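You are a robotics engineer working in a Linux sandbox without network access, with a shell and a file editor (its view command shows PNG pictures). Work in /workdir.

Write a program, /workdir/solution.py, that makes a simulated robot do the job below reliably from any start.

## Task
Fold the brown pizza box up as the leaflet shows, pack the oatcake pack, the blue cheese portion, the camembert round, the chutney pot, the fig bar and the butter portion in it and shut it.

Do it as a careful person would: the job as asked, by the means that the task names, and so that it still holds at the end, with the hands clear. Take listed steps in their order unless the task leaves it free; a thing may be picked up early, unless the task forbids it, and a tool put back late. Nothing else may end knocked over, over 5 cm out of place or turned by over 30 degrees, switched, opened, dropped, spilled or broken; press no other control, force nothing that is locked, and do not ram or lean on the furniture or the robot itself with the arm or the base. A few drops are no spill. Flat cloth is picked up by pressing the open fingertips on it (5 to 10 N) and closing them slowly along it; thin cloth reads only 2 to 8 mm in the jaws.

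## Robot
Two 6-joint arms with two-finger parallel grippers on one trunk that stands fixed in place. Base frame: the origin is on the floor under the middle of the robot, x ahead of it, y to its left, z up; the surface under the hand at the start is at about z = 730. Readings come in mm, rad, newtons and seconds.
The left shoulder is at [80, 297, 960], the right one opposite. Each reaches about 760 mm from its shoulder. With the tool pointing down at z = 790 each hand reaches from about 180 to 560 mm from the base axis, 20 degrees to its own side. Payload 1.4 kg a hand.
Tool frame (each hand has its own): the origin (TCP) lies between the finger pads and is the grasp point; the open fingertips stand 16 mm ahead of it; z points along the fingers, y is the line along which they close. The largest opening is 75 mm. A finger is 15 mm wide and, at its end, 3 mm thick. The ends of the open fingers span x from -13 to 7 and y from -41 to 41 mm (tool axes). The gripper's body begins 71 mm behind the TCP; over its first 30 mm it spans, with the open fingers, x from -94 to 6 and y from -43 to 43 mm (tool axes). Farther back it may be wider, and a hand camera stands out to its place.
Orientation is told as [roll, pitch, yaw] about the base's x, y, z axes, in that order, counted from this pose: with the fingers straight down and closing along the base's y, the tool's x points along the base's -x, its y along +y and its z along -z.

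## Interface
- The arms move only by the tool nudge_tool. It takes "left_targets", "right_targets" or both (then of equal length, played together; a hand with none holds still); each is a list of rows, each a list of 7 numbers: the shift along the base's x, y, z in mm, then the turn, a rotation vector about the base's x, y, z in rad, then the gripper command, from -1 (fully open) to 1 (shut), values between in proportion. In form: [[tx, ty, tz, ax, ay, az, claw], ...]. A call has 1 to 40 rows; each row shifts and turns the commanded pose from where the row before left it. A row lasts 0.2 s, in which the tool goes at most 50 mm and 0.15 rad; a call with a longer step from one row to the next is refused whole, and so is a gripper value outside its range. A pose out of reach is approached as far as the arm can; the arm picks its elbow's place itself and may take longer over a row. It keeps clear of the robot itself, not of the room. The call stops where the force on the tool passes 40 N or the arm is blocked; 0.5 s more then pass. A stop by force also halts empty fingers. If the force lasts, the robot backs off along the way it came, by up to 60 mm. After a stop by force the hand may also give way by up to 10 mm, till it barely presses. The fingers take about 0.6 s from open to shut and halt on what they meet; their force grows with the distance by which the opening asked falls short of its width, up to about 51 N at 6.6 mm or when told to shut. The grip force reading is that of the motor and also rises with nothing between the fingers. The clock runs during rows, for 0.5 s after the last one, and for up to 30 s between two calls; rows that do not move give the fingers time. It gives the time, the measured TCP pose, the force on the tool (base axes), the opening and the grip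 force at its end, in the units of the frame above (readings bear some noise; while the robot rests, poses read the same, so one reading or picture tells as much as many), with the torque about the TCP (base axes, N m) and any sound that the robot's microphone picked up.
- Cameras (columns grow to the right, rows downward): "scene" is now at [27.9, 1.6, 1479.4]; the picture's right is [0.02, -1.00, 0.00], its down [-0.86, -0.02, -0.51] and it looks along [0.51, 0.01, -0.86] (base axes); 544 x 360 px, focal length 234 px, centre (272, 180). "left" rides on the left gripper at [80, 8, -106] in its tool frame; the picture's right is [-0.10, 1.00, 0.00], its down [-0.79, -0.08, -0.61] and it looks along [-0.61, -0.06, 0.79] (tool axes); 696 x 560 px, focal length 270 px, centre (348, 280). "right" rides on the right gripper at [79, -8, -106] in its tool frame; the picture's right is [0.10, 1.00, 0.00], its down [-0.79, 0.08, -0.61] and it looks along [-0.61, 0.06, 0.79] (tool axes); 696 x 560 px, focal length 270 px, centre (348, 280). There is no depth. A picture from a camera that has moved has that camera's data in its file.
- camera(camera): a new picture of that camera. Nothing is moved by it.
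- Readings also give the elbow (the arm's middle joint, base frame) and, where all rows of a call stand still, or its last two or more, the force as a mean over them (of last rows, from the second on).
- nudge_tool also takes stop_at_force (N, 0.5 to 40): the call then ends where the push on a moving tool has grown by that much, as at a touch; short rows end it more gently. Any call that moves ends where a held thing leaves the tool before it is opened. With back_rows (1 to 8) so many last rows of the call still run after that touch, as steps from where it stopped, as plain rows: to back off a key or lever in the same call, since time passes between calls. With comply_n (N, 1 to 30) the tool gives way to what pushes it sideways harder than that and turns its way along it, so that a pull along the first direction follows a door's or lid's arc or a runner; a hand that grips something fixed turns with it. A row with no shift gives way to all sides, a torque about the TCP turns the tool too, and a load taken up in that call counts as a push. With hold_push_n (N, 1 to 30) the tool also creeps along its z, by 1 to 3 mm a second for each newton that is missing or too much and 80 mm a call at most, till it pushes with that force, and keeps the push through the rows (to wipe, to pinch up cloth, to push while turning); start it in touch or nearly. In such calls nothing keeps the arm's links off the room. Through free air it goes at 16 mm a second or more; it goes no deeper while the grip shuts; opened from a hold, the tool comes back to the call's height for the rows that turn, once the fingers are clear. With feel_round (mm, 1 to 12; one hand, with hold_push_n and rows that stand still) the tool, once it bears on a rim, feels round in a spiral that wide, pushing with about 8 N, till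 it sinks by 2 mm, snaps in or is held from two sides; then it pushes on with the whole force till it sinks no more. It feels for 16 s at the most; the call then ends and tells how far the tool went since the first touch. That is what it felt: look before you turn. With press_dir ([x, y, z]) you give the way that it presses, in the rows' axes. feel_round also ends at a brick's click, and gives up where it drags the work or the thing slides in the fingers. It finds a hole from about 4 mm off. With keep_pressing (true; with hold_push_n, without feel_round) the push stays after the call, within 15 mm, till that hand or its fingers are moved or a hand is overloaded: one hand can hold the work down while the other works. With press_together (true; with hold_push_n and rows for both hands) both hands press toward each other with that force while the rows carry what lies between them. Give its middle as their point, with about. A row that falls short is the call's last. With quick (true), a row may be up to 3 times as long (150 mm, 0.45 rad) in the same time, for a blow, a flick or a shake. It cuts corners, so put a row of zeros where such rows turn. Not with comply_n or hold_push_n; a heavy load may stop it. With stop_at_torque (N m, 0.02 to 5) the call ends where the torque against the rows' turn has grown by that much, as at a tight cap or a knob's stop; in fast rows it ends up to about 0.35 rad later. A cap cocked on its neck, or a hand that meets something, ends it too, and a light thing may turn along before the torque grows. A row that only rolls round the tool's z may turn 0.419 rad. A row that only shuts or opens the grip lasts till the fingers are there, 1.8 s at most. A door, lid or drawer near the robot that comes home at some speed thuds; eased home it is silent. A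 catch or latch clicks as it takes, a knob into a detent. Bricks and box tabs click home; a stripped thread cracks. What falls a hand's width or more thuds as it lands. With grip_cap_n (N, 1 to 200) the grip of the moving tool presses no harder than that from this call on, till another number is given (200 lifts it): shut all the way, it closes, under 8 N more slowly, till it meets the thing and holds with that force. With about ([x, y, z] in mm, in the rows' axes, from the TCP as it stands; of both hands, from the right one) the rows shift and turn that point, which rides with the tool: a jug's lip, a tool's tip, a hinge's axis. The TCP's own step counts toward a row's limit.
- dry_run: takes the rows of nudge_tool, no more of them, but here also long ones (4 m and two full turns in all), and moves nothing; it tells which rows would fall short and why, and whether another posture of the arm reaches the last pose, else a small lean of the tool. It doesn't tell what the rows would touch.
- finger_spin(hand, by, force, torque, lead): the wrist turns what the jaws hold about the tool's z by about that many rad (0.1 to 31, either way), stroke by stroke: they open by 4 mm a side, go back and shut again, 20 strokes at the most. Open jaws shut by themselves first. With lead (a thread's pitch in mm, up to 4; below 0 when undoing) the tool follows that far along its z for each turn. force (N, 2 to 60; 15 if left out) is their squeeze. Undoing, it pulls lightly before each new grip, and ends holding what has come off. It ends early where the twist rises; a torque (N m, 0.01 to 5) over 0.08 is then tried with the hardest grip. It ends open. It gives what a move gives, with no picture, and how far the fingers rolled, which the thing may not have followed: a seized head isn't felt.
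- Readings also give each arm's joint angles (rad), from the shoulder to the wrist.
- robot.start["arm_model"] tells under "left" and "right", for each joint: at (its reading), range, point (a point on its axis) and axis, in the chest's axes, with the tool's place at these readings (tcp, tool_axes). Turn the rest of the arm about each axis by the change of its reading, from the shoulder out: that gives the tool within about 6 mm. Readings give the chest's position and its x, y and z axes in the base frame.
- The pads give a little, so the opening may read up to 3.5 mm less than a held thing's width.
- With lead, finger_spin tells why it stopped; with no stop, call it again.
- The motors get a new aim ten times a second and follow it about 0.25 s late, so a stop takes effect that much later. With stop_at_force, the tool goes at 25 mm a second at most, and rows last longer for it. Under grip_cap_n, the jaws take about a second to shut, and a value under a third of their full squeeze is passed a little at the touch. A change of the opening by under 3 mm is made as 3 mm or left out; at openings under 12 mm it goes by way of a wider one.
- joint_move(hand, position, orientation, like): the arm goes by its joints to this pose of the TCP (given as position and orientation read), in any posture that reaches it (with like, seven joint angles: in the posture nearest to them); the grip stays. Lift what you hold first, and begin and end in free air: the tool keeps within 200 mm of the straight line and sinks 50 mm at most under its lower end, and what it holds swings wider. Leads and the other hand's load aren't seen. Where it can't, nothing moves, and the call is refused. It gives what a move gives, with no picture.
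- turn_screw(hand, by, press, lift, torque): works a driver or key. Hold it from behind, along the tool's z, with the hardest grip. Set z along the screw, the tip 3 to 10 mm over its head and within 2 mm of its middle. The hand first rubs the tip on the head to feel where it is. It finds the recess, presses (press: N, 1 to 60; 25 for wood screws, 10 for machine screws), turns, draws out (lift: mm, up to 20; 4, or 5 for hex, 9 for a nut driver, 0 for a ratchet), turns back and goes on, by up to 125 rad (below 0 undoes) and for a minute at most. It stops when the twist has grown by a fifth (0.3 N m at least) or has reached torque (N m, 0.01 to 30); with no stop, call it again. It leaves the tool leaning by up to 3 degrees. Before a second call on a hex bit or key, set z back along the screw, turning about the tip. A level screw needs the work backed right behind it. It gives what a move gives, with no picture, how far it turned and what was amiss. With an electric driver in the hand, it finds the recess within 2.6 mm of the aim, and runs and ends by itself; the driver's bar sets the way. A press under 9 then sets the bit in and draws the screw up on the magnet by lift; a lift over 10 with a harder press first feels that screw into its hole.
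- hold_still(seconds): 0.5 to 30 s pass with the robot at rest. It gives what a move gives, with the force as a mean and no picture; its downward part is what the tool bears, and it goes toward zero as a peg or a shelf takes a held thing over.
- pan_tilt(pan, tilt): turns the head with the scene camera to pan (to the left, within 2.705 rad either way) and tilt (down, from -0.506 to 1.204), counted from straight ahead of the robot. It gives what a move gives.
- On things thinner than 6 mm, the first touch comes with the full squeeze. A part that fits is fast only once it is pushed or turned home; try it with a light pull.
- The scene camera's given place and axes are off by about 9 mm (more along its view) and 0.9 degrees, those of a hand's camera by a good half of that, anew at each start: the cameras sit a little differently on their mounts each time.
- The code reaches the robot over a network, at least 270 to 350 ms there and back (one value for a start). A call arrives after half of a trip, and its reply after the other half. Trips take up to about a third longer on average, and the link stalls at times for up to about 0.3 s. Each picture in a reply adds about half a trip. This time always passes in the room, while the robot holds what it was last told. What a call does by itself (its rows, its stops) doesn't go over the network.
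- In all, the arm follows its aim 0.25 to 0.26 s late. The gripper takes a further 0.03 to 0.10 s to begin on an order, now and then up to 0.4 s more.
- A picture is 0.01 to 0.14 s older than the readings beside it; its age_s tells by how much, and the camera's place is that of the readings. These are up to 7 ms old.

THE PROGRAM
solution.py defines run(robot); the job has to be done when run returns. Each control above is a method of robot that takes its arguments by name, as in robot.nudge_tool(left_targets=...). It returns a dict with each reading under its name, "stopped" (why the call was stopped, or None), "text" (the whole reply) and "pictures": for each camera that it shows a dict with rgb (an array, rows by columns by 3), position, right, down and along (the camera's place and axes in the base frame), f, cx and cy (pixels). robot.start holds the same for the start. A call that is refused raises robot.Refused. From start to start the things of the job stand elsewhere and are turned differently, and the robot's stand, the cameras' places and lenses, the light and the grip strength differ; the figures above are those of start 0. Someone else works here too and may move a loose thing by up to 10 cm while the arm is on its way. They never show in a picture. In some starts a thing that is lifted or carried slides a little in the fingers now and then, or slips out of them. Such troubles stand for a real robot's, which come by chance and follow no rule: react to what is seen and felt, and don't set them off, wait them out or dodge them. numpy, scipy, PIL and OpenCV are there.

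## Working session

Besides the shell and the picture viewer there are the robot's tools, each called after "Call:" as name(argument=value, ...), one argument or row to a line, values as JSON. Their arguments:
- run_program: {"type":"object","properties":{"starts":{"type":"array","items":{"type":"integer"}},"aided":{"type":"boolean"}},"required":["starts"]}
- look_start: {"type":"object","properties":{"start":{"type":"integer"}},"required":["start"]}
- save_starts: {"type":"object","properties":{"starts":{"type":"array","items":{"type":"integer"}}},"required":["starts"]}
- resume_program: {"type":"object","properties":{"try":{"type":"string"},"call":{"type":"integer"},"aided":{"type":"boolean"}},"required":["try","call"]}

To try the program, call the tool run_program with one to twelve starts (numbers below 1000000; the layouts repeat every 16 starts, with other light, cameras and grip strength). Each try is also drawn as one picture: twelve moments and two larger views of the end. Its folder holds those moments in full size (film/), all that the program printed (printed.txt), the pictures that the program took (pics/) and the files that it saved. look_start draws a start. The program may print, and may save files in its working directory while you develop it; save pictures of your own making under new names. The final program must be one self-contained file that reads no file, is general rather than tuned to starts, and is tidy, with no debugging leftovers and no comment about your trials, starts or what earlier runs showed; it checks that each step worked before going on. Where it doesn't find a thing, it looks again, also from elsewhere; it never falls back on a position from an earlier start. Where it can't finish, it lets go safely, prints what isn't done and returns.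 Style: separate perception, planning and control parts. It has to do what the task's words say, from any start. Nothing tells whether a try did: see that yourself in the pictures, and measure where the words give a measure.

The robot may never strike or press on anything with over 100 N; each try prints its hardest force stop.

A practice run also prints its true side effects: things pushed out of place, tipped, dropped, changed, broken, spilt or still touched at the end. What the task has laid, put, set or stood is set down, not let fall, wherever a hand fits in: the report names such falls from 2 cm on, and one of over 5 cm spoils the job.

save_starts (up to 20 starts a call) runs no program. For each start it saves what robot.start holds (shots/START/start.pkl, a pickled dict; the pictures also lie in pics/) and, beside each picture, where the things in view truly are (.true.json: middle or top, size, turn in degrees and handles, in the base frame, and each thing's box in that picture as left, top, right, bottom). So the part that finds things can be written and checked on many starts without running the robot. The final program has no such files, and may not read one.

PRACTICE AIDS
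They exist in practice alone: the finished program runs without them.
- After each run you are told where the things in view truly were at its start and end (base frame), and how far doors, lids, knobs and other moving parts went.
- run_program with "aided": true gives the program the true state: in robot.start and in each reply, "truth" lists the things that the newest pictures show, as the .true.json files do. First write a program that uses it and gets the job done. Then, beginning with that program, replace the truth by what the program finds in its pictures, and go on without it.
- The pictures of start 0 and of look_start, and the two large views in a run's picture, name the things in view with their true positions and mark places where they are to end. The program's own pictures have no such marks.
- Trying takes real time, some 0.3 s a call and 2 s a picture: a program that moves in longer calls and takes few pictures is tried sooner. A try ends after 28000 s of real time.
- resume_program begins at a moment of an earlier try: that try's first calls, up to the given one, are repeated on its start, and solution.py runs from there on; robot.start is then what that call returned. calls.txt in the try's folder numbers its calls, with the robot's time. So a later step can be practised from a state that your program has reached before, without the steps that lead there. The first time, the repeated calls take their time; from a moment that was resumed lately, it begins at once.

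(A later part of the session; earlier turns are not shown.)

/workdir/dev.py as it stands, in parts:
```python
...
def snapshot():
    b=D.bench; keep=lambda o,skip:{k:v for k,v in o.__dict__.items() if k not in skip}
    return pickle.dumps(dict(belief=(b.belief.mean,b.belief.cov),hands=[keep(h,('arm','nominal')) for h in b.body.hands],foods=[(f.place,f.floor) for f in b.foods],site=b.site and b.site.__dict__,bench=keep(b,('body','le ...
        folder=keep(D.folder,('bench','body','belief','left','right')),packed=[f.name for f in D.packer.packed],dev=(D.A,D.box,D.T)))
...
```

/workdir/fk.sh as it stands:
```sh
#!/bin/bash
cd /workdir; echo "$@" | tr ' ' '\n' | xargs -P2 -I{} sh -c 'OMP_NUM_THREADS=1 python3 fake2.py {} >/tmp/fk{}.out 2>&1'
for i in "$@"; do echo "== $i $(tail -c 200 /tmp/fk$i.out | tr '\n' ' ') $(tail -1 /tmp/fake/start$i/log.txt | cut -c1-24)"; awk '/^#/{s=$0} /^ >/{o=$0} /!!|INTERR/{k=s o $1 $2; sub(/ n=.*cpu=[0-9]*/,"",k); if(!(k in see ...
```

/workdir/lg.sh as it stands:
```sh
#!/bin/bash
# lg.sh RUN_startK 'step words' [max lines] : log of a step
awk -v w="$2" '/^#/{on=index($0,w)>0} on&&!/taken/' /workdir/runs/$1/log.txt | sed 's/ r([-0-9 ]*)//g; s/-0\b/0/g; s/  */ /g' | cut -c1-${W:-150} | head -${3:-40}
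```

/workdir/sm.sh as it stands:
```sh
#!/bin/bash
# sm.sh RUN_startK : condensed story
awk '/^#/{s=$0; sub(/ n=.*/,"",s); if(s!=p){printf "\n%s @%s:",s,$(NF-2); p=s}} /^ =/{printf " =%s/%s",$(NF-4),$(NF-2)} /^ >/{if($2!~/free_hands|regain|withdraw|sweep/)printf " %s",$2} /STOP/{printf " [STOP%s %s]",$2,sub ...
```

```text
truly, parts that move: brown pizza box right side turns from 90 (shut) to 0 (open) degrees: 0 at the start, 0 to 0 on the way, 0 at the end; brown pizza box right back ear turns from 90 (shut) to 0 (open) degrees: 0 at the start, 0 to 0 on the way, 0 at the end; brown pizza box right front ear turns from 90 (shut) to 0 (open) degrees: -0 at the start, -0 to -0 on the way, -0 at the end; brown pizza box back wall turns from 90 (shut) to 0 (open) degrees: -0 at the start, -0 to -0 on the way, -0 at the end; brown pizza box right lid wing turns from 90 (shut) to 0 (open) degrees: 0 at the start, 0 to 0 on the way, 0 at the end; brown pizza box front wall turns from 90 (shut) to 0 (open) degrees: -0 at the start, -0 to -0 on the way, -0 at the end; brown pizza box wall top turns from 90 (shut) to 0 (open) degrees: -0 at the start, -0 to -0 on the way, -0 at the end; brown pizza box inner wall turns from 90 (shut) to 0 (open) degrees: 0 at the start, 0 to 0 on the way, 0 at the end
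^^^^^^^^^^^^^^^^^^^^^^^^^^^^^^^^^^^^^^^^^^^^^^^^^^^^^^^^^^^^^^^^^
        folder=keep(D.folder,('bench','body','belief','left','right')),packed=[f.name for f in D.packer.packed],dev=(D.A,D.box,D.T)))
        ^^^^^^^^^^^^^^^^^^^^^^^^^^^^^^^^^^^^^^^^^^^^^^^^^^^^^^^^^^^^^^^^^^^^^^^^^^^^^^^^^^^^^^^^^^^^^^^^^^^^^^^^^^^^^^^^^^^^^^^^^^^^^
AttributeError: Can't get local object 'dev_run.<locals>.persist'

start 53: the program ran to its end; ended at 0 s after 0 calls; force stops 0; side effects: none; picture: runs/059_start53/film.png
truly, at the start (base frame, mm): brown pizza box middle [394.0, -192.0, 731.0], turned 174.0 degrees; oatcake pack middle [305.0, 111.0, 743.0], turned 9.0 degrees; brown pizza box inside top [394.0, -194.0, 733.0], turned 174.0 degrees; blue cheese portion middle [380.0, 122.0, 742.0], turned 9.0 degrees; camembert round middle [293.0, 195.0, 743.0], turned 9.0 degrees; chutney pot middle [368.0, 206.0, 743.0], turned 9.0 degrees; fig bar middle [280.0, 279.0, 742.0], turned 9.0 degrees; butter portion middle [355.0, 290.0, 742.0], turned 9.0 degrees; steel tray middle [330.0, 201.0, 736.0], turned 9.0 degrees; brown pizza box right front ear middle [290.0, -54.0, 731.0], turned to -0.0 degrees (shut 90.0, open 0.0); brown pizza box right side middle [276.0, -179.0, 731.0], turned to 0.0 degrees (shut 90.0, open 0.0); brown pizza box front wall middle [408.0, -69.0, 731.0], turned to -0.0 degrees (shut 90.0, open 0.0); brown pizza box wall top middle [411.0, -41.0, 731.0], turned to -0.0 degrees (shut 90.0, open 0.0); brown pizza box inner wall middle [414.0, -14.0, 731.0], turned to 0.0 degrees (shut 90.0, open 0.0); brown pizza box left front ear middle [526.0, -81.0, 731.0], turned to -0.0 degrees (shut 90.0, open 0.0); brown pizza box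 right back ear middle [262.0, -301.0, 731.0], turned to 0.0 degrees (shut 90.0, open 0.0)
truly, at the end (base frame, mm): brown pizza box middle [394.0, -192.0, 731.0], turned 174.0 degrees; oatcake pack middle [305.0, 111.0, 743.0], turned 9.0 degrees; brown pizza box inside top [394.0, -194.0, 733.0], turned 174.0 degrees; blue cheese portion middle [380.0, 122.0, 742.0], turned 9.0 degrees; camembert round middle [293.0, 195.0, 743.0], turned 9.0 degrees; chutney pot middle [368.0, 206.0, 743.0], turned 9.0 degrees; fig bar middle [280.0, 279.0, 742.0], turned 9.0 degrees; butter portion middle [355.0, 290.0, 742.0], turned 9.0 degrees; steel tray middle [330.0, 201.0, 736.0], turned 9.0 degrees; brown pizza box right front ear middle [290.0, -54.0, 731.0], turned to -0.0 degrees (shut 90.0, open 0.0); brown pizza box right side middle [276.0, -179.0, 731.0], turned to 0.0 degrees (shut 90.0, open 0.0); brown pizza box front wall middle [408.0, -69.0, 731.0], turned to -0.0 degrees (shut 90.0, open 0.0); brown pizza box wall top middle [411.0, -41.0, 731.0], turned to -0.0 degrees (shut 90.0, open 0.0); brown pizza box inner wall middle [414.0, -14.0, 731.0], turned to 0.0 degrees (shut 90.0, open 0.0); brown pizza box left front ear middle [526.0, -81.0, 731.0], turned to -0.0 degrees (shut 90.0, open 0.0); brown pizza box right back ear middle [262.0, -301.0, 731.0], turned to 0.0 degrees (shut 90.0, open 0.0)
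truly, parts that move: brown pizza box right front ear turns from 90 (shut) to 0 (open) degrees: -0 at the start, -0 to -0 on the way, -0 at the end; brown pizza box right side turns from 90 (shut) to 0 (open) degrees: 0 at the start, 0 to 0 on the way, 0 at the end; brown pizza box front wall turns from 90 (shut) to 0 (open) degrees: -0 at the start, -0 to -0 on the way, -0 at the end; brown pizza box wall top turns from 90 (shut) to 0 (open) degrees: -0 at the start, -0 to -0 on the way, -0 at the end; brown pizza box inner wall turns from 90 (shut) to 0 (open) degrees: 0 at the start, 0 to 0 on the way, 0 at the end; brown pizza box left front ear turns from 90 (shut) to 0 (open) degrees: -0 at the start, -0 to -0 on the way, -0 at the end; brown pizza box right back ear turns from 90 (shut) to 0 (open) degrees: 0 at the start, 0 to 0 on the way, 0 at the end
^^^^^^^^^^^^^^^^^^^^^^^^^^^^^^^^^^^^^^^^^^^^^^^^^^^^^^^^^^^^^^^^^
        folder=keep(D.folder,('bench','body','belief','left','right')),packed=[f.name for f in D.packer.packed],dev=(D.A,D.box,D.T)))
        ^^^^^^^^^^^^^^^^^^^^^^^^^^^^^^^^^^^^^^^^^^^^^^^^^^^^^^^^^^^^^^^^^^^^^^^^^^^^^^^^^^^^^^^^^^^^^^^^^^^^^^^^^^^^^^^^^^^^^^^^^^^^^
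AttributeError: Can't get local object 'dev_run.<locals>.persist'

start 54: the program ran to its end; ended at 0 s after 0 calls; force stops 0; side effects: none; picture: runs/059_start54/film.png
truly, at the start (base frame, mm): brown pizza box middle [533.0, -262.0, 731.0], turned 170.0 degrees; oatcake pack middle [445.0, 153.0, 743.0], turned -100.0 degrees; brown pizza box inside top [533.0, -264.0, 733.0], turned 170.0 degrees; blue cheese portion middle [432.0, 78.0, 742.0], turned -100.0 degrees; camembert round middle [529.0, 138.0, 743.0], turned -100.0 degrees; chutney pot middle [516.0, 63.0, 743.0], turned -100.0 degrees; fig bar middle [613.0, 123.0, 742.0], turned -100.0 degrees; butter portion middle [599.0, 49.0, 742.0], turned -100.0 degrees; steel tray middle [522.0, 101.0, 736.0], turned -100.0 degrees; brown pizza box right front ear middle [439.0, -118.0, 731.0], turned to -0.0 degrees (shut 90.0, open 0.0); brown pizza box right side middle [416.0, -241.0, 731.0], turned to 0.0 degrees (shut 90.0, open 0.0); brown pizza box right back ear middle [394.0, -362.0, 731.0], turned to 0.0 degrees (shut 90.0, open 0.0); brown pizza box front wall middle [555.0, -141.0, 731.0], turned to -0.0 degrees (shut 90.0, open 0.0); brown pizza box wall top middle [560.0, -113.0, 731.0], turned to -0.0 degrees (shut 90.0, open 0.0); brown pizza box inner wall middle [565.0, -86.0, 731.0], turned to 0.0 degrees (shut 90.0, open 0.0); brown pizza box back wall middle [511.0, -384.0, 731.0], turned to -0.0 degrees (shut 90.0, open 0.0)
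truly, at the end (base frame, mm): brown pizza box middle [533.0, -262.0, 731.0], turned 170.0 degrees; oatcake pack middle [445.0, 153.0, 743.0], turned -100.0 degrees; brown pizza box inside top [533.0, -264.0, 733.0], turned 170.0 degrees; blue cheese portion middle [432.0, 78.0, 742.0], turned -100.0 degrees; camembert round middle [529.0, 138.0, 743.0], turned -100.0 degrees; chutney pot middle [516.0, 63.0, 743.0], turned -100.0 degrees; fig bar middle [613.0, 123.0, 742.0], turned -100.0 degrees; butter portion middle [599.0, 49.0, 742.0], turned -100.0 degrees; steel tray middle [522.0, 101.0, 736.0], turned -100.0 degrees; brown pizza box right front ear middle [439.0, -118.0, 731.0], turned to -0.0 degrees (shut 90.0, open 0.0); brown pizza box right side middle [416.0, -241.0, 731.0], turned to 0.0 degrees (shut 90.0, open 0.0); brown pizza box right back ear middle [394.0, -362.0, 731.0], turned to 0.0 degrees (shut 90.0, open 0.0); brown pizza box front wall middle [555.0, -141.0, 731.0], turned to -0.0 degrees (shut 90.0, open 0.0); brown pizza box wall top middle [560.0, -113.0, 731.0], turned to -0.0 degrees (shut 90.0, open 0.0); brown pizza box inner wall middle [565.0, -86.0, 731.0], turned to 0.0 degrees (shut 90.0, open 0.0); brown pizza box back wall middle [511.0, -384.0, 731.0], turned to -0.0 degrees (shut 90.0, open 0.0)
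truly, parts that move: brown pizza box right front ear turns from 90 (shut) to 0 (open) degrees: -0 at the start, -0 to -0 on the way, -0 at the end; brown pizza box right side turns from 90 (shut) to 0 (open) degrees: 0 at the start, 0 to 0 on the way, 0 at the end; brown pizza box right back ear turns from 90 (shut) to 0 (open) degrees: 0 at the start, 0 to 0 on the way, 0 at the end; brown pizza box front wall turns from 90 (shut) to 0 (open) degrees: -0 at the start, -0 to -0 on the way, -0 at the end; brown pizza box wall top turns from 90 (shut) to 0 (open) degrees: -0 at the start, -0 to -0 on the way, -0 at the end; brown pizza box inner wall turns from 90 (shut) to 0 (open) degrees: 0 at the start, 0 to 0 on the way, 0 at the end; brown pizza box back wall turns from 90 (shut) to 0 (open) degrees: -0 at the start, -0 to -0 on the way, -0 at the end
^^^^^^^^^^^^^^^^^^^^^^^^^^^^^^^^^^^^^^^^^^^^^^^^^^^^^^^^^^^^^^^^^
        folder=keep(D.folder,('bench','body','belief','left','right')),packed=[f.name for f in D.packer.packed],dev=(D.A,D.box,D.T)))
        ^^^^^^^^^^^^^^^^^^^^^^^^^^^^^^^^^^^^^^^^^^^^^^^^^^^^^^^^^^^^^^^^^^^^^^^^^^^^^^^^^^^^^^^^^^^^^^^^^^^^^^^^^^^^^^^^^^^^^^^^^^^^^
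AttributeError: Can't get local object 'dev_run.<locals>.persist'

start 57: the program ran to its end; ended at 0 s after 0 calls; force stops 0; side effects: none; picture: runs/059_start57/film.png
truly, at the start (base frame, mm): brown pizza box middle [461.0, -306.0, 731.0], turned 179.0 degrees; oatcake pack middle [402.0, 14.0, 743.0], turned -9.0 degrees; brown pizza box inside top [461.0, -308.0, 733.0], turned 179.0 degrees; blue cheese portion middle [477.0, 2.0, 742.0], turned -9.0 degrees; camembert round middle [415.0, 98.0, 743.0], turned -9.0 degrees; chutney pot middle [490.0, 86.0, 743.0], turned -9.0 degrees; fig bar middle [429.0, 182.0, 742.0], turned -9.0 degrees; butter portion middle [504.0, 170.0, 742.0], turned -9.0 degrees; brown pizza box right front ear middle [346.0, -178.0, 731.0], turned to -0.0 degrees (shut 90.0, open 0.0); brown pizza box inner wall middle [465.0, -127.0, 731.0], turned to 0.0 degrees (shut 90.0, open 0.0); brown pizza box wall top middle [465.0, -154.0, 731.0], turned to -0.0 degrees (shut 90.0, open 0.0); brown pizza box front wall middle [464.0, -182.0, 731.0], turned to -0.0 degrees (shut 90.0, open 0.0); brown pizza box right side middle [342.0, -303.0, 731.0], turned to 0.0 degrees (shut 90.0, open 0.0); steel tray middle [453.0, 92.0, 736.0], turned -9.0 degrees; brown pizza box left front ear middle [583.0, -184.0, 731.0], turned to -0.0 degrees (shut 90.0, open 0.0); brown pizza box right back ear middle [339.0, -426.0, 731.0], turned to 0.0 degrees (shut 90.0, open 0.0)
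truly, at the end (base frame, mm): brown pizza box middle [461.0, -306.0, 731.0], turned 179.0 degrees; oatcake pack middle [402.0, 14.0, 743.0], turned -9.0 degrees; brown pizza box inside top [461.0, -308.0, 733.0], turned 179.0 degrees; blue cheese portion middle [477.0, 2.0, 742.0], turned -9.0 degrees; camembert round middle [415.0, 98.0, 743.0], turned -9.0 degrees; chutney pot middle [490.0, 86.0, 743.0], turned -9.0 degrees; fig bar middle [429.0, 182.0, 742.0], turned -9.0 degrees; butter portion middle [504.0, 170.0, 742.0], turned -9.0 degrees; brown pizza box right front ear middle [346.0, -178.0, 731.0], turned to -0.0 degrees (shut 90.0, open 0.0); brown pizza box inner wall middle [465.0, -127.0, 731.0], turned to 0.0 degrees (shut 90.0, open 0.0); brown pizza box wall top middle [465.0, -154.0, 731.0], turned to -0.0 degrees (shut 90.0, open 0.0); brown pizza box front wall middle [464.0, -182.0, 731.0], turned to -0.0 degrees (shut 90.0, open 0.0); brown pizza box right side middle [342.0, -303.0, 731.0], turned to 0.0 degrees (shut 90.0, open 0.0); steel tray middle [453.0, 92.0, 736.0], turned -9.0 degrees; brown pizza box left front ear middle [583.0, -184.0, 731.0], turned to -0.0 degrees (shut 90.0, open 0.0); brown pizza box right back ear middle [339.0, -426.0, 731.0], turned to 0.0 degrees (shut 90.0, open 0.0)
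truly, parts that move: brown pizza box right front ear turns from 90 (shut) to 0 (open) degrees: -0 at the start, -0 to -0 on the way, -0 at the end; brown pizza box inner wall turns from 90 (shut) to 0 (open) degrees: 0 at the start, 0 to 0 on the way, 0 at the end; brown pizza box wall top turns from 90 (shut) to 0 (open) degrees: -0 at the start, -0 to -0 on the way, -0 at the end; brown pizza box front wall turns from 90 (shut) to 0 (open) degrees: -0 at the start, -0 to -0 on the way, -0 at the end; brown pizza box right side turns from 90 (shut) to 0 (open) degrees: 0 at the start, 0 to 0 on the way, 0 at the end; brown pizza box left front ear turns from 90 (shut) to 0 (open) degrees: -0 at the start, -0 to -0 on the way, -0 at the end; brown pizza box right back ear turns from 90 (shut) to 0 (open) degrees: 0 at the start, 0 to 0 on the way, 0 at the end
^^^^^^^^^^^^^^^^^^^^^^^^^^^^^^^^^^^^^^^^^^^^^^^^^^^^^^^^^^^^^^^^^
        folder=keep(D.folder,('bench','body','belief','left','right')),packed=[f.name for f in D.packer.packed],dev=(D.A,D.box,D.T)))
        ^^^^^^^^^^^^^^^^^^^^^^^^^^^^^^^^^^^^^^^^^^^^^^^^^^^^^^^^^^^^^^^^^^^^^^^^^^^^^^^^^^^^^^^^^^^^^^^^^^^^^^^^^^^^^^^^^^^^^^^^^^^^^
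AttributeError: Can't get local object 'dev_run.<locals>.persist'

start 58: the program ran to its end; ended at 0 s after 0 calls; force stops 0; side effects: none; picture: runs/059_start58/film.png
truly, at the start (base frame, mm): brown pizza box middle [396.0, -283.0, 731.0], turned -178.0 degrees; oatcake pack middle [331.0, 125.0, 743.0], turned -109.0 degrees; brown pizza box inside top [396.0, -285.0, 733.0], turned -178.0 degrees; blue cheese portion middle [306.0, 53.0, 742.0], turned -109.0 degrees; camembert round middle [411.0, 98.0, 743.0], turned -109.0 degrees; chutney pot middle [387.0, 26.0, 743.0], turned -109.0 degrees; fig bar middle [492.0, 71.0, 742.0], turned -109.0 degrees; butter portion middle [467.0, -1.0, 742.0], turned -109.0 degrees; brown pizza box right front ear middle [272.0, -164.0, 731.0], turned to -0.0 degrees (shut 90.0, open 0.0); brown pizza box wall top middle [390.0, -132.0, 731.0], turned to -0.0 degrees (shut 90.0, open 0.0); brown pizza box front wall middle [391.0, -160.0, 731.0], turned to -0.0 degrees (shut 90.0, open 0.0); brown pizza box inner wall middle [388.0, -105.0, 731.0], turned to 0.0 degrees (shut 90.0, open 0.0); brown pizza box right side middle [278.0, -289.0, 731.0], turned to 0.0 degrees (shut 90.0, open 0.0); brown pizza box left front ear middle [509.0, -153.0, 731.0], turned to -0.0 degrees (shut 90.0, open 0.0); steel tray middle [399.0, 62.0, 736.0], turned -109.0 degrees; brown pizza box left side middle [515.0, -278.0, 731.0], turned to 0.0 degrees (shut 90.0, open 0.0)
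truly, at the end (base frame, mm): brown pizza box middle [396.0, -283.0, 731.0], turned -178.0 degrees; oatcake pack middle [331.0, 125.0, 743.0], turned -109.0 degrees; brown pizza box inside top [396.0, -285.0, 733.0], turned -178.0 degrees; blue cheese portion middle [306.0, 53.0, 742.0], turned -109.0 degrees; camembert round middle [411.0, 98.0, 743.0], turned -109.0 degrees; chutney pot middle [387.0, 26.0, 743.0], turned -109.0 degrees; fig bar middle [492.0, 71.0, 742.0], turned -109.0 degrees; butter portion middle [467.0, -1.0, 742.0], turned -109.0 degrees; brown pizza box right front ear middle [272.0, -164.0, 731.0], turned to -0.0 degrees (shut 90.0, open 0.0); brown pizza box wall top middle [390.0, -132.0, 731.0], turned to -0.0 degrees (shut 90.0, open 0.0); brown pizza box front wall middle [391.0, -160.0, 731.0], turned to -0.0 degrees (shut 90.0, open 0.0); brown pizza box inner wall middle [388.0, -105.0, 731.0], turned to 0.0 degrees (shut 90.0, open 0.0); brown pizza box right side middle [278.0, -289.0, 731.0], turned to 0.0 degrees (shut 90.0, open 0.0); brown pizza box left front ear middle [509.0, -153.0, 731.0], turned to -0.0 degrees (shut 90.0, open 0.0); steel tray middle [399.0, 62.0, 736.0], turned -109.0 degrees; brown pizza box left side middle [515.0, -278.0, 731.0], turned to 0.0 degrees (shut 90.0, open 0.0)
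truly, parts that move: brown pizza box right front ear turns from 90 (shut) to 0 (open) degrees: -0 at the start, -0 to -0 on the way, -0 at the end; brown pizza box wall top turns from 90 (shut) to 0 (open) degrees: -0 at the start, -0 to -0 on the way, -0 at the end; brown pizza box front wall turns from 90 (shut) to 0 (open) degrees: -0 at the start, -0 to -0 on the way, -0 at the end; brown pizza box inner wall turns from 90 (shut) to 0 (open) degrees: 0 at the start, 0 to 0 on the way, 0 at the end; brown pizza box right side turns from 90 (shut) to 0 (open) degrees: 0 at the start, 0 to 0 on the way, 0 at the end; brown pizza box left front ear turns from 90 (shut) to 0 (open) degrees: -0 at the start, -0 to -0 on the way, -0 at the end; brown pizza box left side turns from 90 (shut) to 0 (open) degrees: 0 at the start, 0 to 0 on the way, 0 at the end
^^^^^^^^^^^^^^^^^^^^^^^^^^^^^^^^^^^^^^^^^^^^^^^^^^^^^^^^^^^^^^^^^
        folder=keep(D.folder,('bench','body','belief','left','right')),packed=[f.name for f in D.packer.packed],dev=(D.A,D.box,D.T)))
        ^^^^^^^^^^^^^^^^^^^^^^^^^^^^^^^^^^^^^^^^^^^^^^^^^^^^^^^^^^^^^^^^^^^^^^^^^^^^^^^^^^^^^^^^^^^^^^^^^^^^^^^^^^^^^^^^^^^^^^^^^^^^^
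AttributeError: Can't get local object 'dev_run.<locals>.persist'

start 60: the program ran to its end; ended at 0 s after 0 calls; force stops 0; side effects: none; picture: runs/059_start60/film.png
truly, at the start (base frame, mm): brown pizza box middle [507.0, -186.0, 731.0], turned -168.0 degrees; oatcake pack middle [485.0, 324.0, 743.0], turned -174.0 degrees; brown pizza box inside top [508.0, -188.0, 733.0], turned -168.0 degrees; blue cheese portion middle [409.0, 317.0, 742.0], turned -174.0 degrees; camembert round middle [493.0, 240.0, 743.0], turned -174.0 degrees; chutney pot middle [417.0, 232.0, 743.0], turned -174.0 degrees; fig bar middle [501.0, 155.0, 742.0], turned -174.0 degrees; butter portion middle [425.0, 148.0, 742.0], turned -174.0 degrees; steel tray middle [455.0, 236.0, 736.0], turned -174.0 degrees; brown pizza box right front ear middle [366.0, -89.0, 731.0], turned to -0.0 degrees (shut 90.0, open 0.0); brown pizza box inner wall middle [471.0, -11.0, 731.0], turned to 0.0 degrees (shut 90.0, open 0.0); brown pizza box right side middle [391.0, -211.0, 731.0], turned to 0.0 degrees (shut 90.0, open 0.0); brown pizza box wall top middle [476.0, -38.0, 731.0], turned to -0.0 degrees (shut 90.0, open 0.0); brown pizza box front wall middle [482.0, -65.0, 731.0], turned to -0.0 degrees (shut 90.0, open 0.0); brown pizza box right back ear middle [417.0, -331.0, 731.0], turned to 0.0 degrees (shut 90.0, open 0.0); brown pizza box left front ear middle [598.0, -40.0, 731.0], turned to -0.0 degrees (shut 90.0, open 0.0)
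truly, at the end (base frame, mm): brown pizza box middle [507.0, -186.0, 731.0], turned -168.0 degrees; oatcake pack middle [485.0, 324.0, 743.0], turned -174.0 degrees; brown pizza box inside top [508.0, -188.0, 733.0], turned -168.0 degrees; blue cheese portion middle [409.0, 317.0, 742.0], turned -174.0 degrees; camembert round middle [493.0, 240.0, 743.0], turned -174.0 degrees; chutney pot middle [417.0, 232.0, 743.0], turned -174.0 degrees; fig bar middle [501.0, 155.0, 742.0], turned -174.0 degrees; butter portion middle [425.0, 148.0, 742.0], turned -174.0 degrees; steel tray middle [455.0, 236.0, 736.0], turned -174.0 degrees; brown pizza box right front ear middle [366.0, -89.0, 731.0], turned to -0.0 degrees (shut 90.0, open 0.0); brown pizza box inner wall middle [471.0, -11.0, 731.0], turned to 0.0 degrees (shut 90.0, open 0.0); brown pizza box right side middle [391.0, -211.0, 731.0], turned to 0.0 degrees (shut 90.0, open 0.0); brown pizza box wall top middle [476.0, -38.0, 731.0], turned to -0.0 degrees (shut 90.0, open 0.0); brown pizza box front wall middle [482.0, -65.0, 731.0], turned to -0.0 degrees (shut 90.0, open 0.0); brown pizza box right back ear middle [417.0, -331.0, 731.0], turned to 0.0 degrees (shut 90.0, open 0.0); brown pizza box left front ear middle [598.0, -40.0, 731.0], turned to -0.0 degrees (shut 90.0, open 0.0)
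truly, parts that move: brown pizza box right front ear turns from 90 (shut) to 0 (open) degrees: -0 at the start, -0 to -0 on the way, -0 at the end; brown pizza box inner wall turns from 90 (shut) to 0 (open) degrees: 0 at the start, 0 to 0 on the way, 0 at the end; brown pizza box right side turns from 90 (shut) to 0 (open) degrees: 0 at the start, 0 to 0 on the way, 0 at the end; brown pizza box wall top turns from 90 (shut) to 0 (open) degrees: -0 at the start, -0 to -0 on the way, -0 at the end; brown pizza box front wall turns from 90 (shut) to 0 (open) degrees: -0 at the start, -0 to -0 on the way, -0 at the end; brown pizza box right back ear turns from 90 (shut) to 0 (open) degrees: 0 at the start, 0 to 0 on the way, 0 at the end; brown pizza box left front ear turns from 90 (shut) to 0 (open) degrees: -0 at the start, -0 to -0 on the way, -0 at the end
^^^^^^^^^^^^^^^^^^^^^^^^^^^^^^^^^^^^^^^^^^^^^^^^^^^^^^^^^^^^^^^^^
        folder=keep(D.folder,('bench','body','belief','left','right')),packed=[f.name for f in D.packer.packed],dev=(D.A,D.box,D.T)))
        ^^^^^^^^^^^^^^^^^^^^^^^^^^^^^^^^^^^^^^^^^^^^^^^^^^^^^^^^^^^^^^^^^^^^^^^^^^^^^^^^^^^^^^^^^^^^^^^^^^^^^^^^^^^^^^^^^^^^^^^^^^^^^
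AttributeError: Can't get local object 'dev_run.<locals>.persist'

start 63: the program ran to its end; ended at 0 s after 0 calls; force stops 0; side effects: none; picture: runs/059_start63/film.png
truly, at the start (base frame, mm): brown pizza box middle [531.0, -108.0, 731.0], turned 157.0 degrees; oatcake pack middle [465.0, 258.0, 743.0], turned -100.0 degrees; brown pizza box inside top [530.0, -109.0, 733.0], turned 157.0 degrees; blue cheese portion middle [452.0, 183.0, 742.0], turned -100.0 degrees; camembert round middle [548.0, 243.0, 743.0], turned -100.0 degrees; chutney pot middle [536.0, 169.0, 743.0], turned -100.0 degrees; fig bar middle [632.0, 229.0, 742.0], turned -100.0 degrees; butter portion middle [619.0, 154.0, 742.0], turned -100.0 degrees; brown pizza box right side middle [422.0, -61.0, 731.0], turned to 0.0 degrees (shut 90.0, open 0.0); steel tray middle [542.0, 206.0, 736.0], turned -100.0 degrees; brown pizza box right back ear middle [373.0, -174.0, 731.0], turned to 0.0 degrees (shut 90.0, open 0.0); brown pizza box right front ear middle [472.0, 54.0, 731.0], turned to -0.0 degrees (shut 90.0, open 0.0); brown pizza box right lid wing middle [333.0, -290.0, 731.0], turned to 0.0 degrees (shut 90.0, open 0.0); brown pizza box back wall middle [482.0, -221.0, 731.0], turned to -0.0 degrees (shut 90.0, open 0.0); brown pizza box front wall middle [580.0, 6.0, 731.0], turned to -0.0 degrees (shut 90.0, open 0.0); brown pizza box inner wall middle [602.0, 57.0, 731.0], turned to 0.0 degrees (shut 90.0, open 0.0)
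truly, at the end (base frame, mm): brown pizza box middle [531.0, -108.0, 731.0], turned 157.0 degrees; oatcake pack middle [465.0, 258.0, 743.0], turned -100.0 degrees; brown pizza box inside top [530.0, -109.0, 733.0], turned 157.0 degrees; blue cheese portion middle [452.0, 183.0, 742.0], turned -100.0 degrees; camembert round middle [548.0, 243.0, 743.0], turned -100.0 degrees; chutney pot middle [536.0, 169.0, 743.0], turned -100.0 degrees; fig bar middle [632.0, 229.0, 742.0], turned -100.0 degrees; butter portion middle [619.0, 154.0, 742.0], turned -100.0 degrees; brown pizza box right side middle [422.0, -61.0, 731.0], turned to 0.0 degrees (shut 90.0, open 0.0); steel tray middle [542.0, 206.0, 736.0], turned -100.0 degrees; brown pizza box right back ear middle [373.0, -174.0, 731.0], turned to 0.0 degrees (shut 90.0, open 0.0); brown pizza box right front ear middle [472.0, 54.0, 731.0], turned to -0.0 degrees (shut 90.0, open 0.0); brown pizza box right lid wing middle [333.0, -290.0, 731.0], turned to 0.0 degrees (shut 90.0, open 0.0); brown pizza box back wall middle [482.0, -221.0, 731.0], turned to -0.0 degrees (shut 90.0, open 0.0); brown pizza box front wall middle [580.0, 6.0, 731.0], turned to -0.0 degrees (shut 90.0, open 0.0); brown pizza box inner wall middle [602.0, 57.0, 731.0], turned to 0.0 degrees (shut 90.0, open 0.0)
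truly, parts that move: brown pizza box right side turns from 90 (shut) to 0 (open) degrees: 0 at the start, 0 to 0 on the way, 0 at the end; brown pizza box right back ear turns from 90 (shut) to 0 (open) degrees: 0 at the start, 0 to 0 on the way, 0 at the end; brown pizza box right front ear turns from 90 (shut) to 0 (open) degrees: -0 at the start, -0 to -0 on the way, -0 at the end; brown pizza box right lid wing turns from 90 (shut) to 0 (open) degrees: 0 at the start, 0 to 0 on the way, 0 at the end; brown pizza box back wall turns from 90 (shut) to 0 (open) degrees: -0 at the start, -0 to -0 on the way, -0 at the end; brown pizza box front wall turns from 90 (shut) to 0 (open) degrees: -0 at the start, -0 to -0 on the way, -0 at the end; brown pizza box inner wall turns from 90 (shut) to 0 (open) degrees: 0 at the start, 0 to 0 on the way, 0 at the end
^^^^^^^^^^^^^^^^^^^^^^^^^^^^^^^^^^^^^^^^^^^^^^^^^^^^^^^^^^^^^^^^^
        folder=keep(D.folder,('bench','body','belief','left','right')),packed=[f.name for f in D.packer.packed],dev=(D.A,D.box,D.T)))
        ^^^^^^^^^^^^^^^^^^^^^^^^^^^^^^^^^^^^^^^^^^^^^^^^^^^^^^^^^^^^^^^^^^^^^^^^^^^^^^^^^^^^^^^^^^^^^^^^^^^^^^^^^^^^^^^^^^^^^^^^^^^^^
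AttributeError: Can't get local object 'dev_run.<locals>.persist'

start 83: the program ran to its end; ended at 286 s after 113 calls; force stops 0; side effects: none; picture: runs/059_start83/film.png
truly, at the start (base frame, mm): brown pizza box middle [419.0, -136.0, 731.0], turned -179.0 degrees; oatcake pack middle [337.0, 185.0, 743.0], turned -85.0 degrees; brown pizza box inside top [419.0, -138.0, 733.0], turned -179.0 degrees; blue cheese portion middle [344.0, 109.0, 742.0], turned -85.0 degrees; camembert round middle [422.0, 192.0, 743.0], turned -85.0 degrees; chutney pot middle [428.0, 116.0, 743.0], turned -85.0 degrees; fig bar middle [506.0, 199.0, 742.0], turned -85.0 degrees; butter portion middle [513.0, 124.0, 742.0], turned -85.0 degrees; steel tray middle [425.0, 154.0, 736.0], turned -85.0 degrees; brown pizza box right front ear middle [297.0, -15.0, 731.0], turned to -0.0 degrees (shut 90.0, open 0.0); brown pizza box right side middle [300.0, -139.0, 731.0], turned to 0.0 degrees (shut 90.0, open 0.0); brown pizza box inner wall middle [414.0, 43.0, 731.0], turned to 0.0 degrees (shut 90.0, open 0.0); brown pizza box wall top middle [415.0, 15.0, 731.0], turned to -0.0 degrees (shut 90.0, open 0.0); brown pizza box front wall middle [415.0, -13.0, 731.0], turned to -0.0 degrees (shut 90.0, open 0.0); brown pizza box right back ear middle [303.0, -263.0, 731.0], turned to 0.0 degrees (shut 90.0, open 0.0); brown pizza box left front ear middle [534.0, -8.0, 731.0], turned to -0.0 degrees (shut 90.0, open 0.0)
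truly, at the end (base frame, mm): brown pizza box middle [419.0, -141.0, 731.0], turned -178.0 degrees; oatcake pack middle [464.0, -104.0, 742.0], turned 1.0 degrees; brown pizza box inside top [419.0, -143.0, 733.0], turned -178.0 degrees; blue cheese portion middle [362.0, -109.0, 741.0], turned 0.0 degrees; camembert round middle [413.0, -187.0, 742.0], turned -114.0 degrees; chutney pot middle [467.0, -190.0, 742.0], turned -92.0 degrees; fig bar middle [363.0, -178.0, 741.0], turned -179.0 degrees; butter portion middle [410.0, -109.0, 741.0], turned -3.0 degrees; brown pizza box lid flap middle [430.0, -497.0, 731.0], turned to 0.0 degrees (shut 90.0, open 0.0); brown pizza box right lid wing middle [318.0, -390.0, 732.0], turned to 0.0 degrees (shut 90.0, open 0.0); brown pizza box lid middle [426.0, -383.0, 732.0], turned to -0.0 degrees (shut 90.0, open 0.0); steel tray middle [426.0, 147.0, 736.0], turned -86.0 degrees; brown pizza box right back ear middle [304.0, -268.0, 732.0], turned to 0.0 degrees (shut 90.0, open 0.0); brown pizza box left lid wing middle [535.0, -383.0, 732.0], turned to 0.0 degrees (shut 90.0, open 0.0); brown pizza box back wall middle [423.0, -265.0, 731.0], turned to 0.0 degrees (shut 90.0, open 0.0); brown pizza box inner wall middle [413.0, 38.0, 732.0], turned to -0.0 degrees (shut 90.0, open 0.0)
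truly, parts that move: brown pizza box right front ear turns from 90 (shut) to 0 (open) degrees: -0 at the start, -0 to -0 on the way, 0 at the end; brown pizza box right side turns from 90 (shut) to 0 (open) degrees: 0 at the start, 0 to 0 on the way, 0 at the end; brown pizza box inner wall turns from 90 (shut) to 0 (open) degrees: 0 at the start, 0 to 0 on the way, -0 at the end; brown pizza box wall top turns from 90 (shut) to 0 (open) degrees: -0 at the start, -0 to -0 on the way, -0 at the end; brown pizza box front wall turns from 90 (shut) to 0 (open) degrees: -0 at the start, -0 to -0 on the way, 0 at the end; brown pizza box right back ear turns from 90 (shut) to 0 (open) degrees: 0 at the start, 0 to 0 on the way, 0 at the end; brown pizza box left front ear turns from 90 (shut) to 0 (open) degrees: -0 at the start, -0 to -0 on the way, 0 at the end; brown pizza box back wall turns from 90 (shut) to 0 (open) degrees: -0 at the start, -0 to -0 on the way, 0 at the end
Not done: pack the foods

start 85: the program ran to its end; ended at 228 s after 101 calls; force stops 0; side effects: none; picture: runs/059_start85/film.png
truly, at the start (base frame, mm): brown pizza box middle [394.0, -192.0, 731.0], turned 174.0 degrees; oatcake pack middle [305.0, 111.0, 743.0], turned 9.0 degrees; brown pizza box inside top [394.0, -194.0, 733.0], turned 174.0 degrees; blue cheese portion middle [380.0, 122.0, 742.0], turned 9.0 degrees; camembert round middle [293.0, 195.0, 743.0], turned 9.0 degrees; chutney pot middle [368.0, 206.0, 743.0], turned 9.0 degrees; fig bar middle [280.0, 279.0, 742.0], turned 9.0 degrees; butter portion middle [355.0, 290.0, 742.0], turned 9.0 degrees; brown pizza box right front ear middle [290.0, -54.0, 731.0], turned to -0.0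 degrees (shut 90.0, open 0.0); brown pizza box wall top middle [411.0, -41.0, 731.0], turned to -0.0 degrees (shut 90.0, open 0.0); brown pizza box front wall middle [408.0, -69.0, 731.0], turned to -0.0 degrees (shut 90.0, open 0.0); brown pizza box right side middle [276.0, -179.0, 731.0], turned to 0.0 degrees (shut 90.0, open 0.0); brown pizza box inner wall middle [414.0, -14.0, 731.0], turned to 0.0 degrees (shut 90.0, open 0.0); steel tray middle [330.0, 201.0, 736.0], turned 9.0 degrees; brown pizza box left front ear middle [526.0, -81.0, 731.0], turned to -0.0 degrees (shut 90.0, open 0.0); brown pizza box right back ear middle [262.0, -301.0, 731.0], turned to 0.0 degrees (shut 90.0, open 0.0)
truly, at the end (base frame, mm): brown pizza box middle [394.0, -192.0, 731.0], turned 174.0 degrees; oatcake pack middle [437.0, -236.0, 742.0], turned -7.0 degrees; brown pizza box inside top [394.0, -194.0, 733.0], turned 174.0 degrees; blue cheese portion middle [383.0, -231.0, 741.0], turned -6.0 degrees; camembert round middle [442.0, -166.0, 742.0], turned -36.0 degrees; chutney pot middle [394.0, -167.0, 742.0], turned -28.0 degrees; fig bar middle [333.0, -226.0, 741.0], turned -7.0 degrees; butter portion middle [351.0, -154.0, 741.0], turned -6.0 degrees; brown pizza box lid flap middle [354.0, -546.0, 731.0], turned to 0.0 degrees (shut 90.0, open 0.0); brown pizza box right lid wing middle [258.0, -424.0, 732.0], turned to 0.0 degrees (shut 90.0, open 0.0); brown pizza box lid middle [367.0, -433.0, 732.0], turned to -0.0 degrees (shut 90.0, open 0.0); steel tray middle [330.0, 201.0, 736.0], turned 9.0 degrees; brown pizza box left lid wing middle [475.0, -449.0, 732.0], turned to 0.0 degrees (shut 90.0, open 0.0); brown pizza box right back ear middle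 [262.0, -301.0, 732.0], turned to 0.0 degrees (shut 90.0, open 0.0); brown pizza box back wall middle [380.0, -315.0, 732.0], turned to 0.0 degrees (shut 90.0, open 0.0); red napkin middle [615.0, 348.0, 747.0], its own corners [[594.0, 452.0, 731.0], [521.0, 336.0, 735.0], [606.0, 204.0, 756.0], [717.0, 404.0, 731.0]], 35% lying open
truly, parts that move: brown pizza box right front ear turns from 90 (shut) to 0 (open) degrees: -0 at the start, -0 to -0 on the way, 0 at the end; brown pizza box wall top turns from 90 (shut) to 0 (open) degrees: -0 at the start, -0 to -0 on the way, -0 at the end; brown pizza box front wall turns from 90 (shut) to 0 (open) degrees: -0 at the start, -0 to -0 on the way, 0 at the end; brown pizza box right side turns from 90 (shut) to 0 (open) degrees: 0 at the start, 0 to 0 on the way, 0 at the end; brown pizza box inner wall turns from 90 (shut) to 0 (open) degrees: 0 at the start, 0 to 0 on the way, -0 at the end; brown pizza box left front ear turns from 90 (shut) to 0 (open) degrees: -0 at the start, -0 to -0 on the way, 0 at the end; brown pizza box right back ear turns from 90 (shut) to 0 (open) degrees: 0 at the start, 0 to 0 on the way, 0 at the end; brown pizza box back wall turns from 90 (shut) to 0 (open) degrees: -0 at the start, -0 to -0 on the way, 0 at the end
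The box is folded, packed and shut.

start 93: the program ran to its end; ended at 238 s after 101 calls; force stops 0; side effects: none; picture: runs/059_start93/film.png
truly, at the start (base frame, mm): brown pizza box middle [414.0, -173.0, 731.0], turned -178.0 degrees; oatcake pack middle [392.0, 196.0, 743.0], turned -91.0 degrees; brown pizza box inside top [414.0, -175.0, 733.0], turned -178.0 degrees; blue cheese portion middle [391.0, 120.0, 742.0], turned -91.0 degrees; camembert round middle [477.0, 195.0, 743.0], turned -91.0 degrees; chutney pot middle [476.0, 119.0, 743.0], turned -91.0 degrees; fig bar middle [562.0, 193.0, 742.0], turned -91.0 degrees; butter portion middle [561.0, 117.0, 742.0], turned -91.0 degrees; brown pizza box right side middle [296.0, -177.0, 731.0], turned to -0.0 degrees (shut 90.0, open 0.0); brown pizza box right front ear middle [291.0, -52.0, 731.0], turned to -0.0 degrees (shut 90.0, open 0.0); steel tray middle [477.0, 157.0, 736.0], turned -91.0 degrees; brown pizza box front wall middle [410.0, -49.0, 731.0], turned to -0.0 degrees (shut 90.0, open 0.0); brown pizza box wall top middle [409.0, -22.0, 731.0], turned to -0.0 degrees (shut 90.0, open 0.0); brown pizza box inner wall middle [408.0, 6.0, 731.0], turned to 0.0 degrees (shut 90.0, open 0.0); brown pizza box right back ear middle [300.0, -300.0, 731.0], turned to 0.0 degrees (shut 90.0, open 0.0); brown pizza box back wall middle [418.0, -297.0, 731.0], turned to -0.0 degrees (shut 90.0, open 0.0)
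truly, at the end (base frame, mm): brown pizza box middle [414.0, -173.0, 731.0], turned -178.0 degrees; oatcake pack middle [362.0, -145.0, 742.0], turned 2.0 degrees; brown pizza box inside top [414.0, -175.0, 733.0], turned -178.0 degrees; blue cheese portion middle [460.0, -212.0, 741.0], turned -178.0 degrees; camembert round middle [409.0, -137.0, 742.0], turned -128.0 degrees; chutney pot middle [462.0, -133.0, 742.0], turned -143.0 degrees; fig bar middle [363.0, -210.0, 741.0], turned -177.0 degrees; butter portion middle [412.0, -222.0, 741.0], turned -178.0 degrees; brown pizza box right lid wing middle [314.0, -422.0, 732.0], turned to 0.0 degrees (shut 90.0, open 0.0); brown pizza box lid flap middle [427.0, -529.0, 731.0], turned to 0.0 degrees (shut 90.0, open 0.0); brown pizza box lid middle [423.0, -415.0, 732.0], turned to -0.0 degrees (shut 90.0, open 0.0); brown pizza box right back ear middle [300.0, -300.0, 732.0], turned to 0.0 degrees (shut 90.0, open 0.0); steel tray middle [477.0, 157.0, 736.0], turned -91.0 degrees; brown pizza box left lid wing middle [531.0, -415.0, 732.0], turned to 0.0 degrees (shut 90.0, open 0.0); brown pizza box back wall middle [418.0, -297.0, 731.0], turned to 0.0 degrees (shut 90.0, open 0.0); brown pizza box left back ear middle [537.0, -292.0, 732.0], turned to 0.0 degrees (shut 90.0, open 0.0)
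truly, parts that move: brown pizza box right side turns from 90 (shut) to 0 (open) degrees: -0 at the start, -0 to -0 on the way, 0 at the end; brown pizza box right front ear turns from 90 (shut) to 0 (open) degrees: -0 at the start, -0 to -0 on the way, 0 at the end; brown pizza box front wall turns from 90 (shut) to 0 (open) degrees: -0 at the start, -0 to -0 on the way, 0 at the end; brown pizza box wall top turns from 90 (shut) to 0 (open) degrees: -0 at the start, -0 to -0 on the way, -0 at the end; brown pizza box inner wall turns from 90 (shut) to 0 (open) degrees: 0 at the start, 0 to 0 on the way, -0 at the end; brown pizza box right back ear turns from 90 (shut) to 0 (open) degrees: 0 at the start, 0 to 0 on the way, 0 at the end; brown pizza box back wall turns from 90 (shut) to 0 (open) degrees: -0 at the start, -0 to -0 on the way, 0 at the end; brown pizza box left side turns from 90 (shut) to 0 (open) degrees: 0 at the start, 0 to 0 on the way, 0 at the end
The box is folded, packed and shut.
```

```bash
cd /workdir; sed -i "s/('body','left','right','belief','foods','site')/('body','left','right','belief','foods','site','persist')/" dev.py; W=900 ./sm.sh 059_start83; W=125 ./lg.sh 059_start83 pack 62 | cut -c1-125
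```

```text
# find the things @n=0: search
# pack the foods @n=9: take_stock take [INT take missed the food ['take:1809']] take_stock take [INT take missed the food ['take:1809']] take_stock take [INT take missed the food ['take:1809']] take_stock take stow take stow take stow take stow take stow take stow
# END @FFE=0:
# pack the foods n=9 t=22 cpu=5
 > take_stock
 10 25s R(-155 -421 201) e(-2 -2 1) f(0 0 -1) w60 g0 | [419 -136 1]
 11 29s L(-23 31 130) e(-3 1 0) f(-1 2 7) w60 g0 | [419 -136 1]
 12 look4 l ok 0.89/137 (410 -138 2) err(-9 -2 1) | [419 -136 1]
 oatcake 0.07 at(345 -74 2) err(8 -259 -3)
 blue ch 0.00 at() err()
 camembe 0.00 at() err()
 chutney 0.00 at() err()
 fig bar 0.00 at() err()
 butter 0.00 at() err()
 13 33s L(-30 273 201) e(0 4 1) f(0 0 -1) w60 g0 | [419 -136 1]
 oatcake 0.87 at(326 181 5) err(-11 -4 0)
 blue ch 0.75 at(333 106 6) err(-11 -3 1)
 camembe 0.63 at(410 190 0) err(-12 -2 0)
 chutney 0.69 at(418 114 0) err(-10 -2 0)
 fig bar 0.79 at(495 198 4) err(-11 -1 -1)
 butter 0.77 at(502 122 5) err(-11 -2 0)
 > take chutney left L1 p33
 15 42s L(17 255 70) e(0 3 -2) f(1 -1 -2) w75 g0 | [419 -136 1]
 chutney 0.72 at(412 120 0) err(-16 4 0)
 17 45s L(10 261 34) e(-2 3 -2) f(1 -1 -3) w61 g0 | [419 -136 1]
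 18 46s L(10 261 34) e(-2 3 -1) f(1 -1 -3) w61 g0 | [419 -136 1]
 19 48s L(10 260 34) e(-2 2 -2) f(1 -1 -2) w61 g0 | [419 -136 1]
 20 52s L(9 258 6) e(-3 0 -1) f(0 0 2) w24 g0 | [419 -136 1]
 INTERRUPTED take missed the food ['take:1809']
 > free_hands
 > withdraw left
 21 56s L(-4 265 81) e(1 -1 4) f(-1 0 1) w75 g0 | [419 -136 1]
 22 58s L(-94 512 197) e(-4 0 -3) f(0 0 4) w75 g0 | [419 -136 1]
# pack the foods n=22 t=58 cpu=11
 > take_stock
 23 62s L(-23 28 129) e(-3 -2 -1) f(0 1 1) w60 g0 | [419 -136 1]
 24 look7 l ok 0.86/139 (408 -136 2) err(-11 0 1) | [419 -136 1]
 oatcake 0.08 at(343 -68 -1) err(6 -253 -6)
 blue ch 0.00 at() err()
 camembe 0.00 at() err()
 chutney 0.00 at() err()
 fig bar 0.00 at() err()
 butter 0.00 at() err()
 25 66s L(-25 270 199) e(2 3 -1) f(0 0 0) w60 g0 | [419 -136 1]
 oatcake 0.87 at(327 181 5) err(-10 -4 0)
 blue ch 0.75 at(333 105 5) err(-11 -4 0)
 camembe 0.62 at(411 189 0) err(-11 -3 0)
 chutney 0.64 at(422 104 0) err(-10 -4 0)
 fig bar 0.79 at(496 197 4) err(-10 -2 -1)
 butter 0.78 at(503 121 5) err(-10 -3 0)
 > take camembe left L1 p33
 27 76s L(14 327 71) e(-1 3 -1) f(2 -1 -3) w75 g0 | [419 -136 1]
 camembe 0.64 at(411 190 0) err(-11 -2 0)
 29 78s L(12 329 34) e(-3 3 -2) f(2 0 -3) w63 g0 | [419 -136 1]
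 30 80s L(13 328 34) e(-1 2 -2) f(1 0 -1) w63 g0 | [419 -136 1]
 31 81s L(13 327 34) e(-2 1 -2) f(0 0 -1) w63 g0 | [419 -136 1]
 32 85s L(13 326 6) e(-1 1 -1) f(-1 0 3) w26 g0 | [419 -136 1]
 INTERRUPTED take missed the food ['take:1809']
 > free_hands
 > withdraw left
 33 89s L(2 331 82) e(4 -1 5) f(-1 0 1) w75 g0 | [419 -136 1]
 34 92s L(-89 510 197) e(0 0 -3) f(0 0 3) w75 g0 | [419 -136 1]
# pack the foods n=34 t=92 cpu=18
 > take_stock
 35 96s L(-27 33 123) e(-7 3 -7) f(0 1 6) w60 g0 | [419 -136 1]
```

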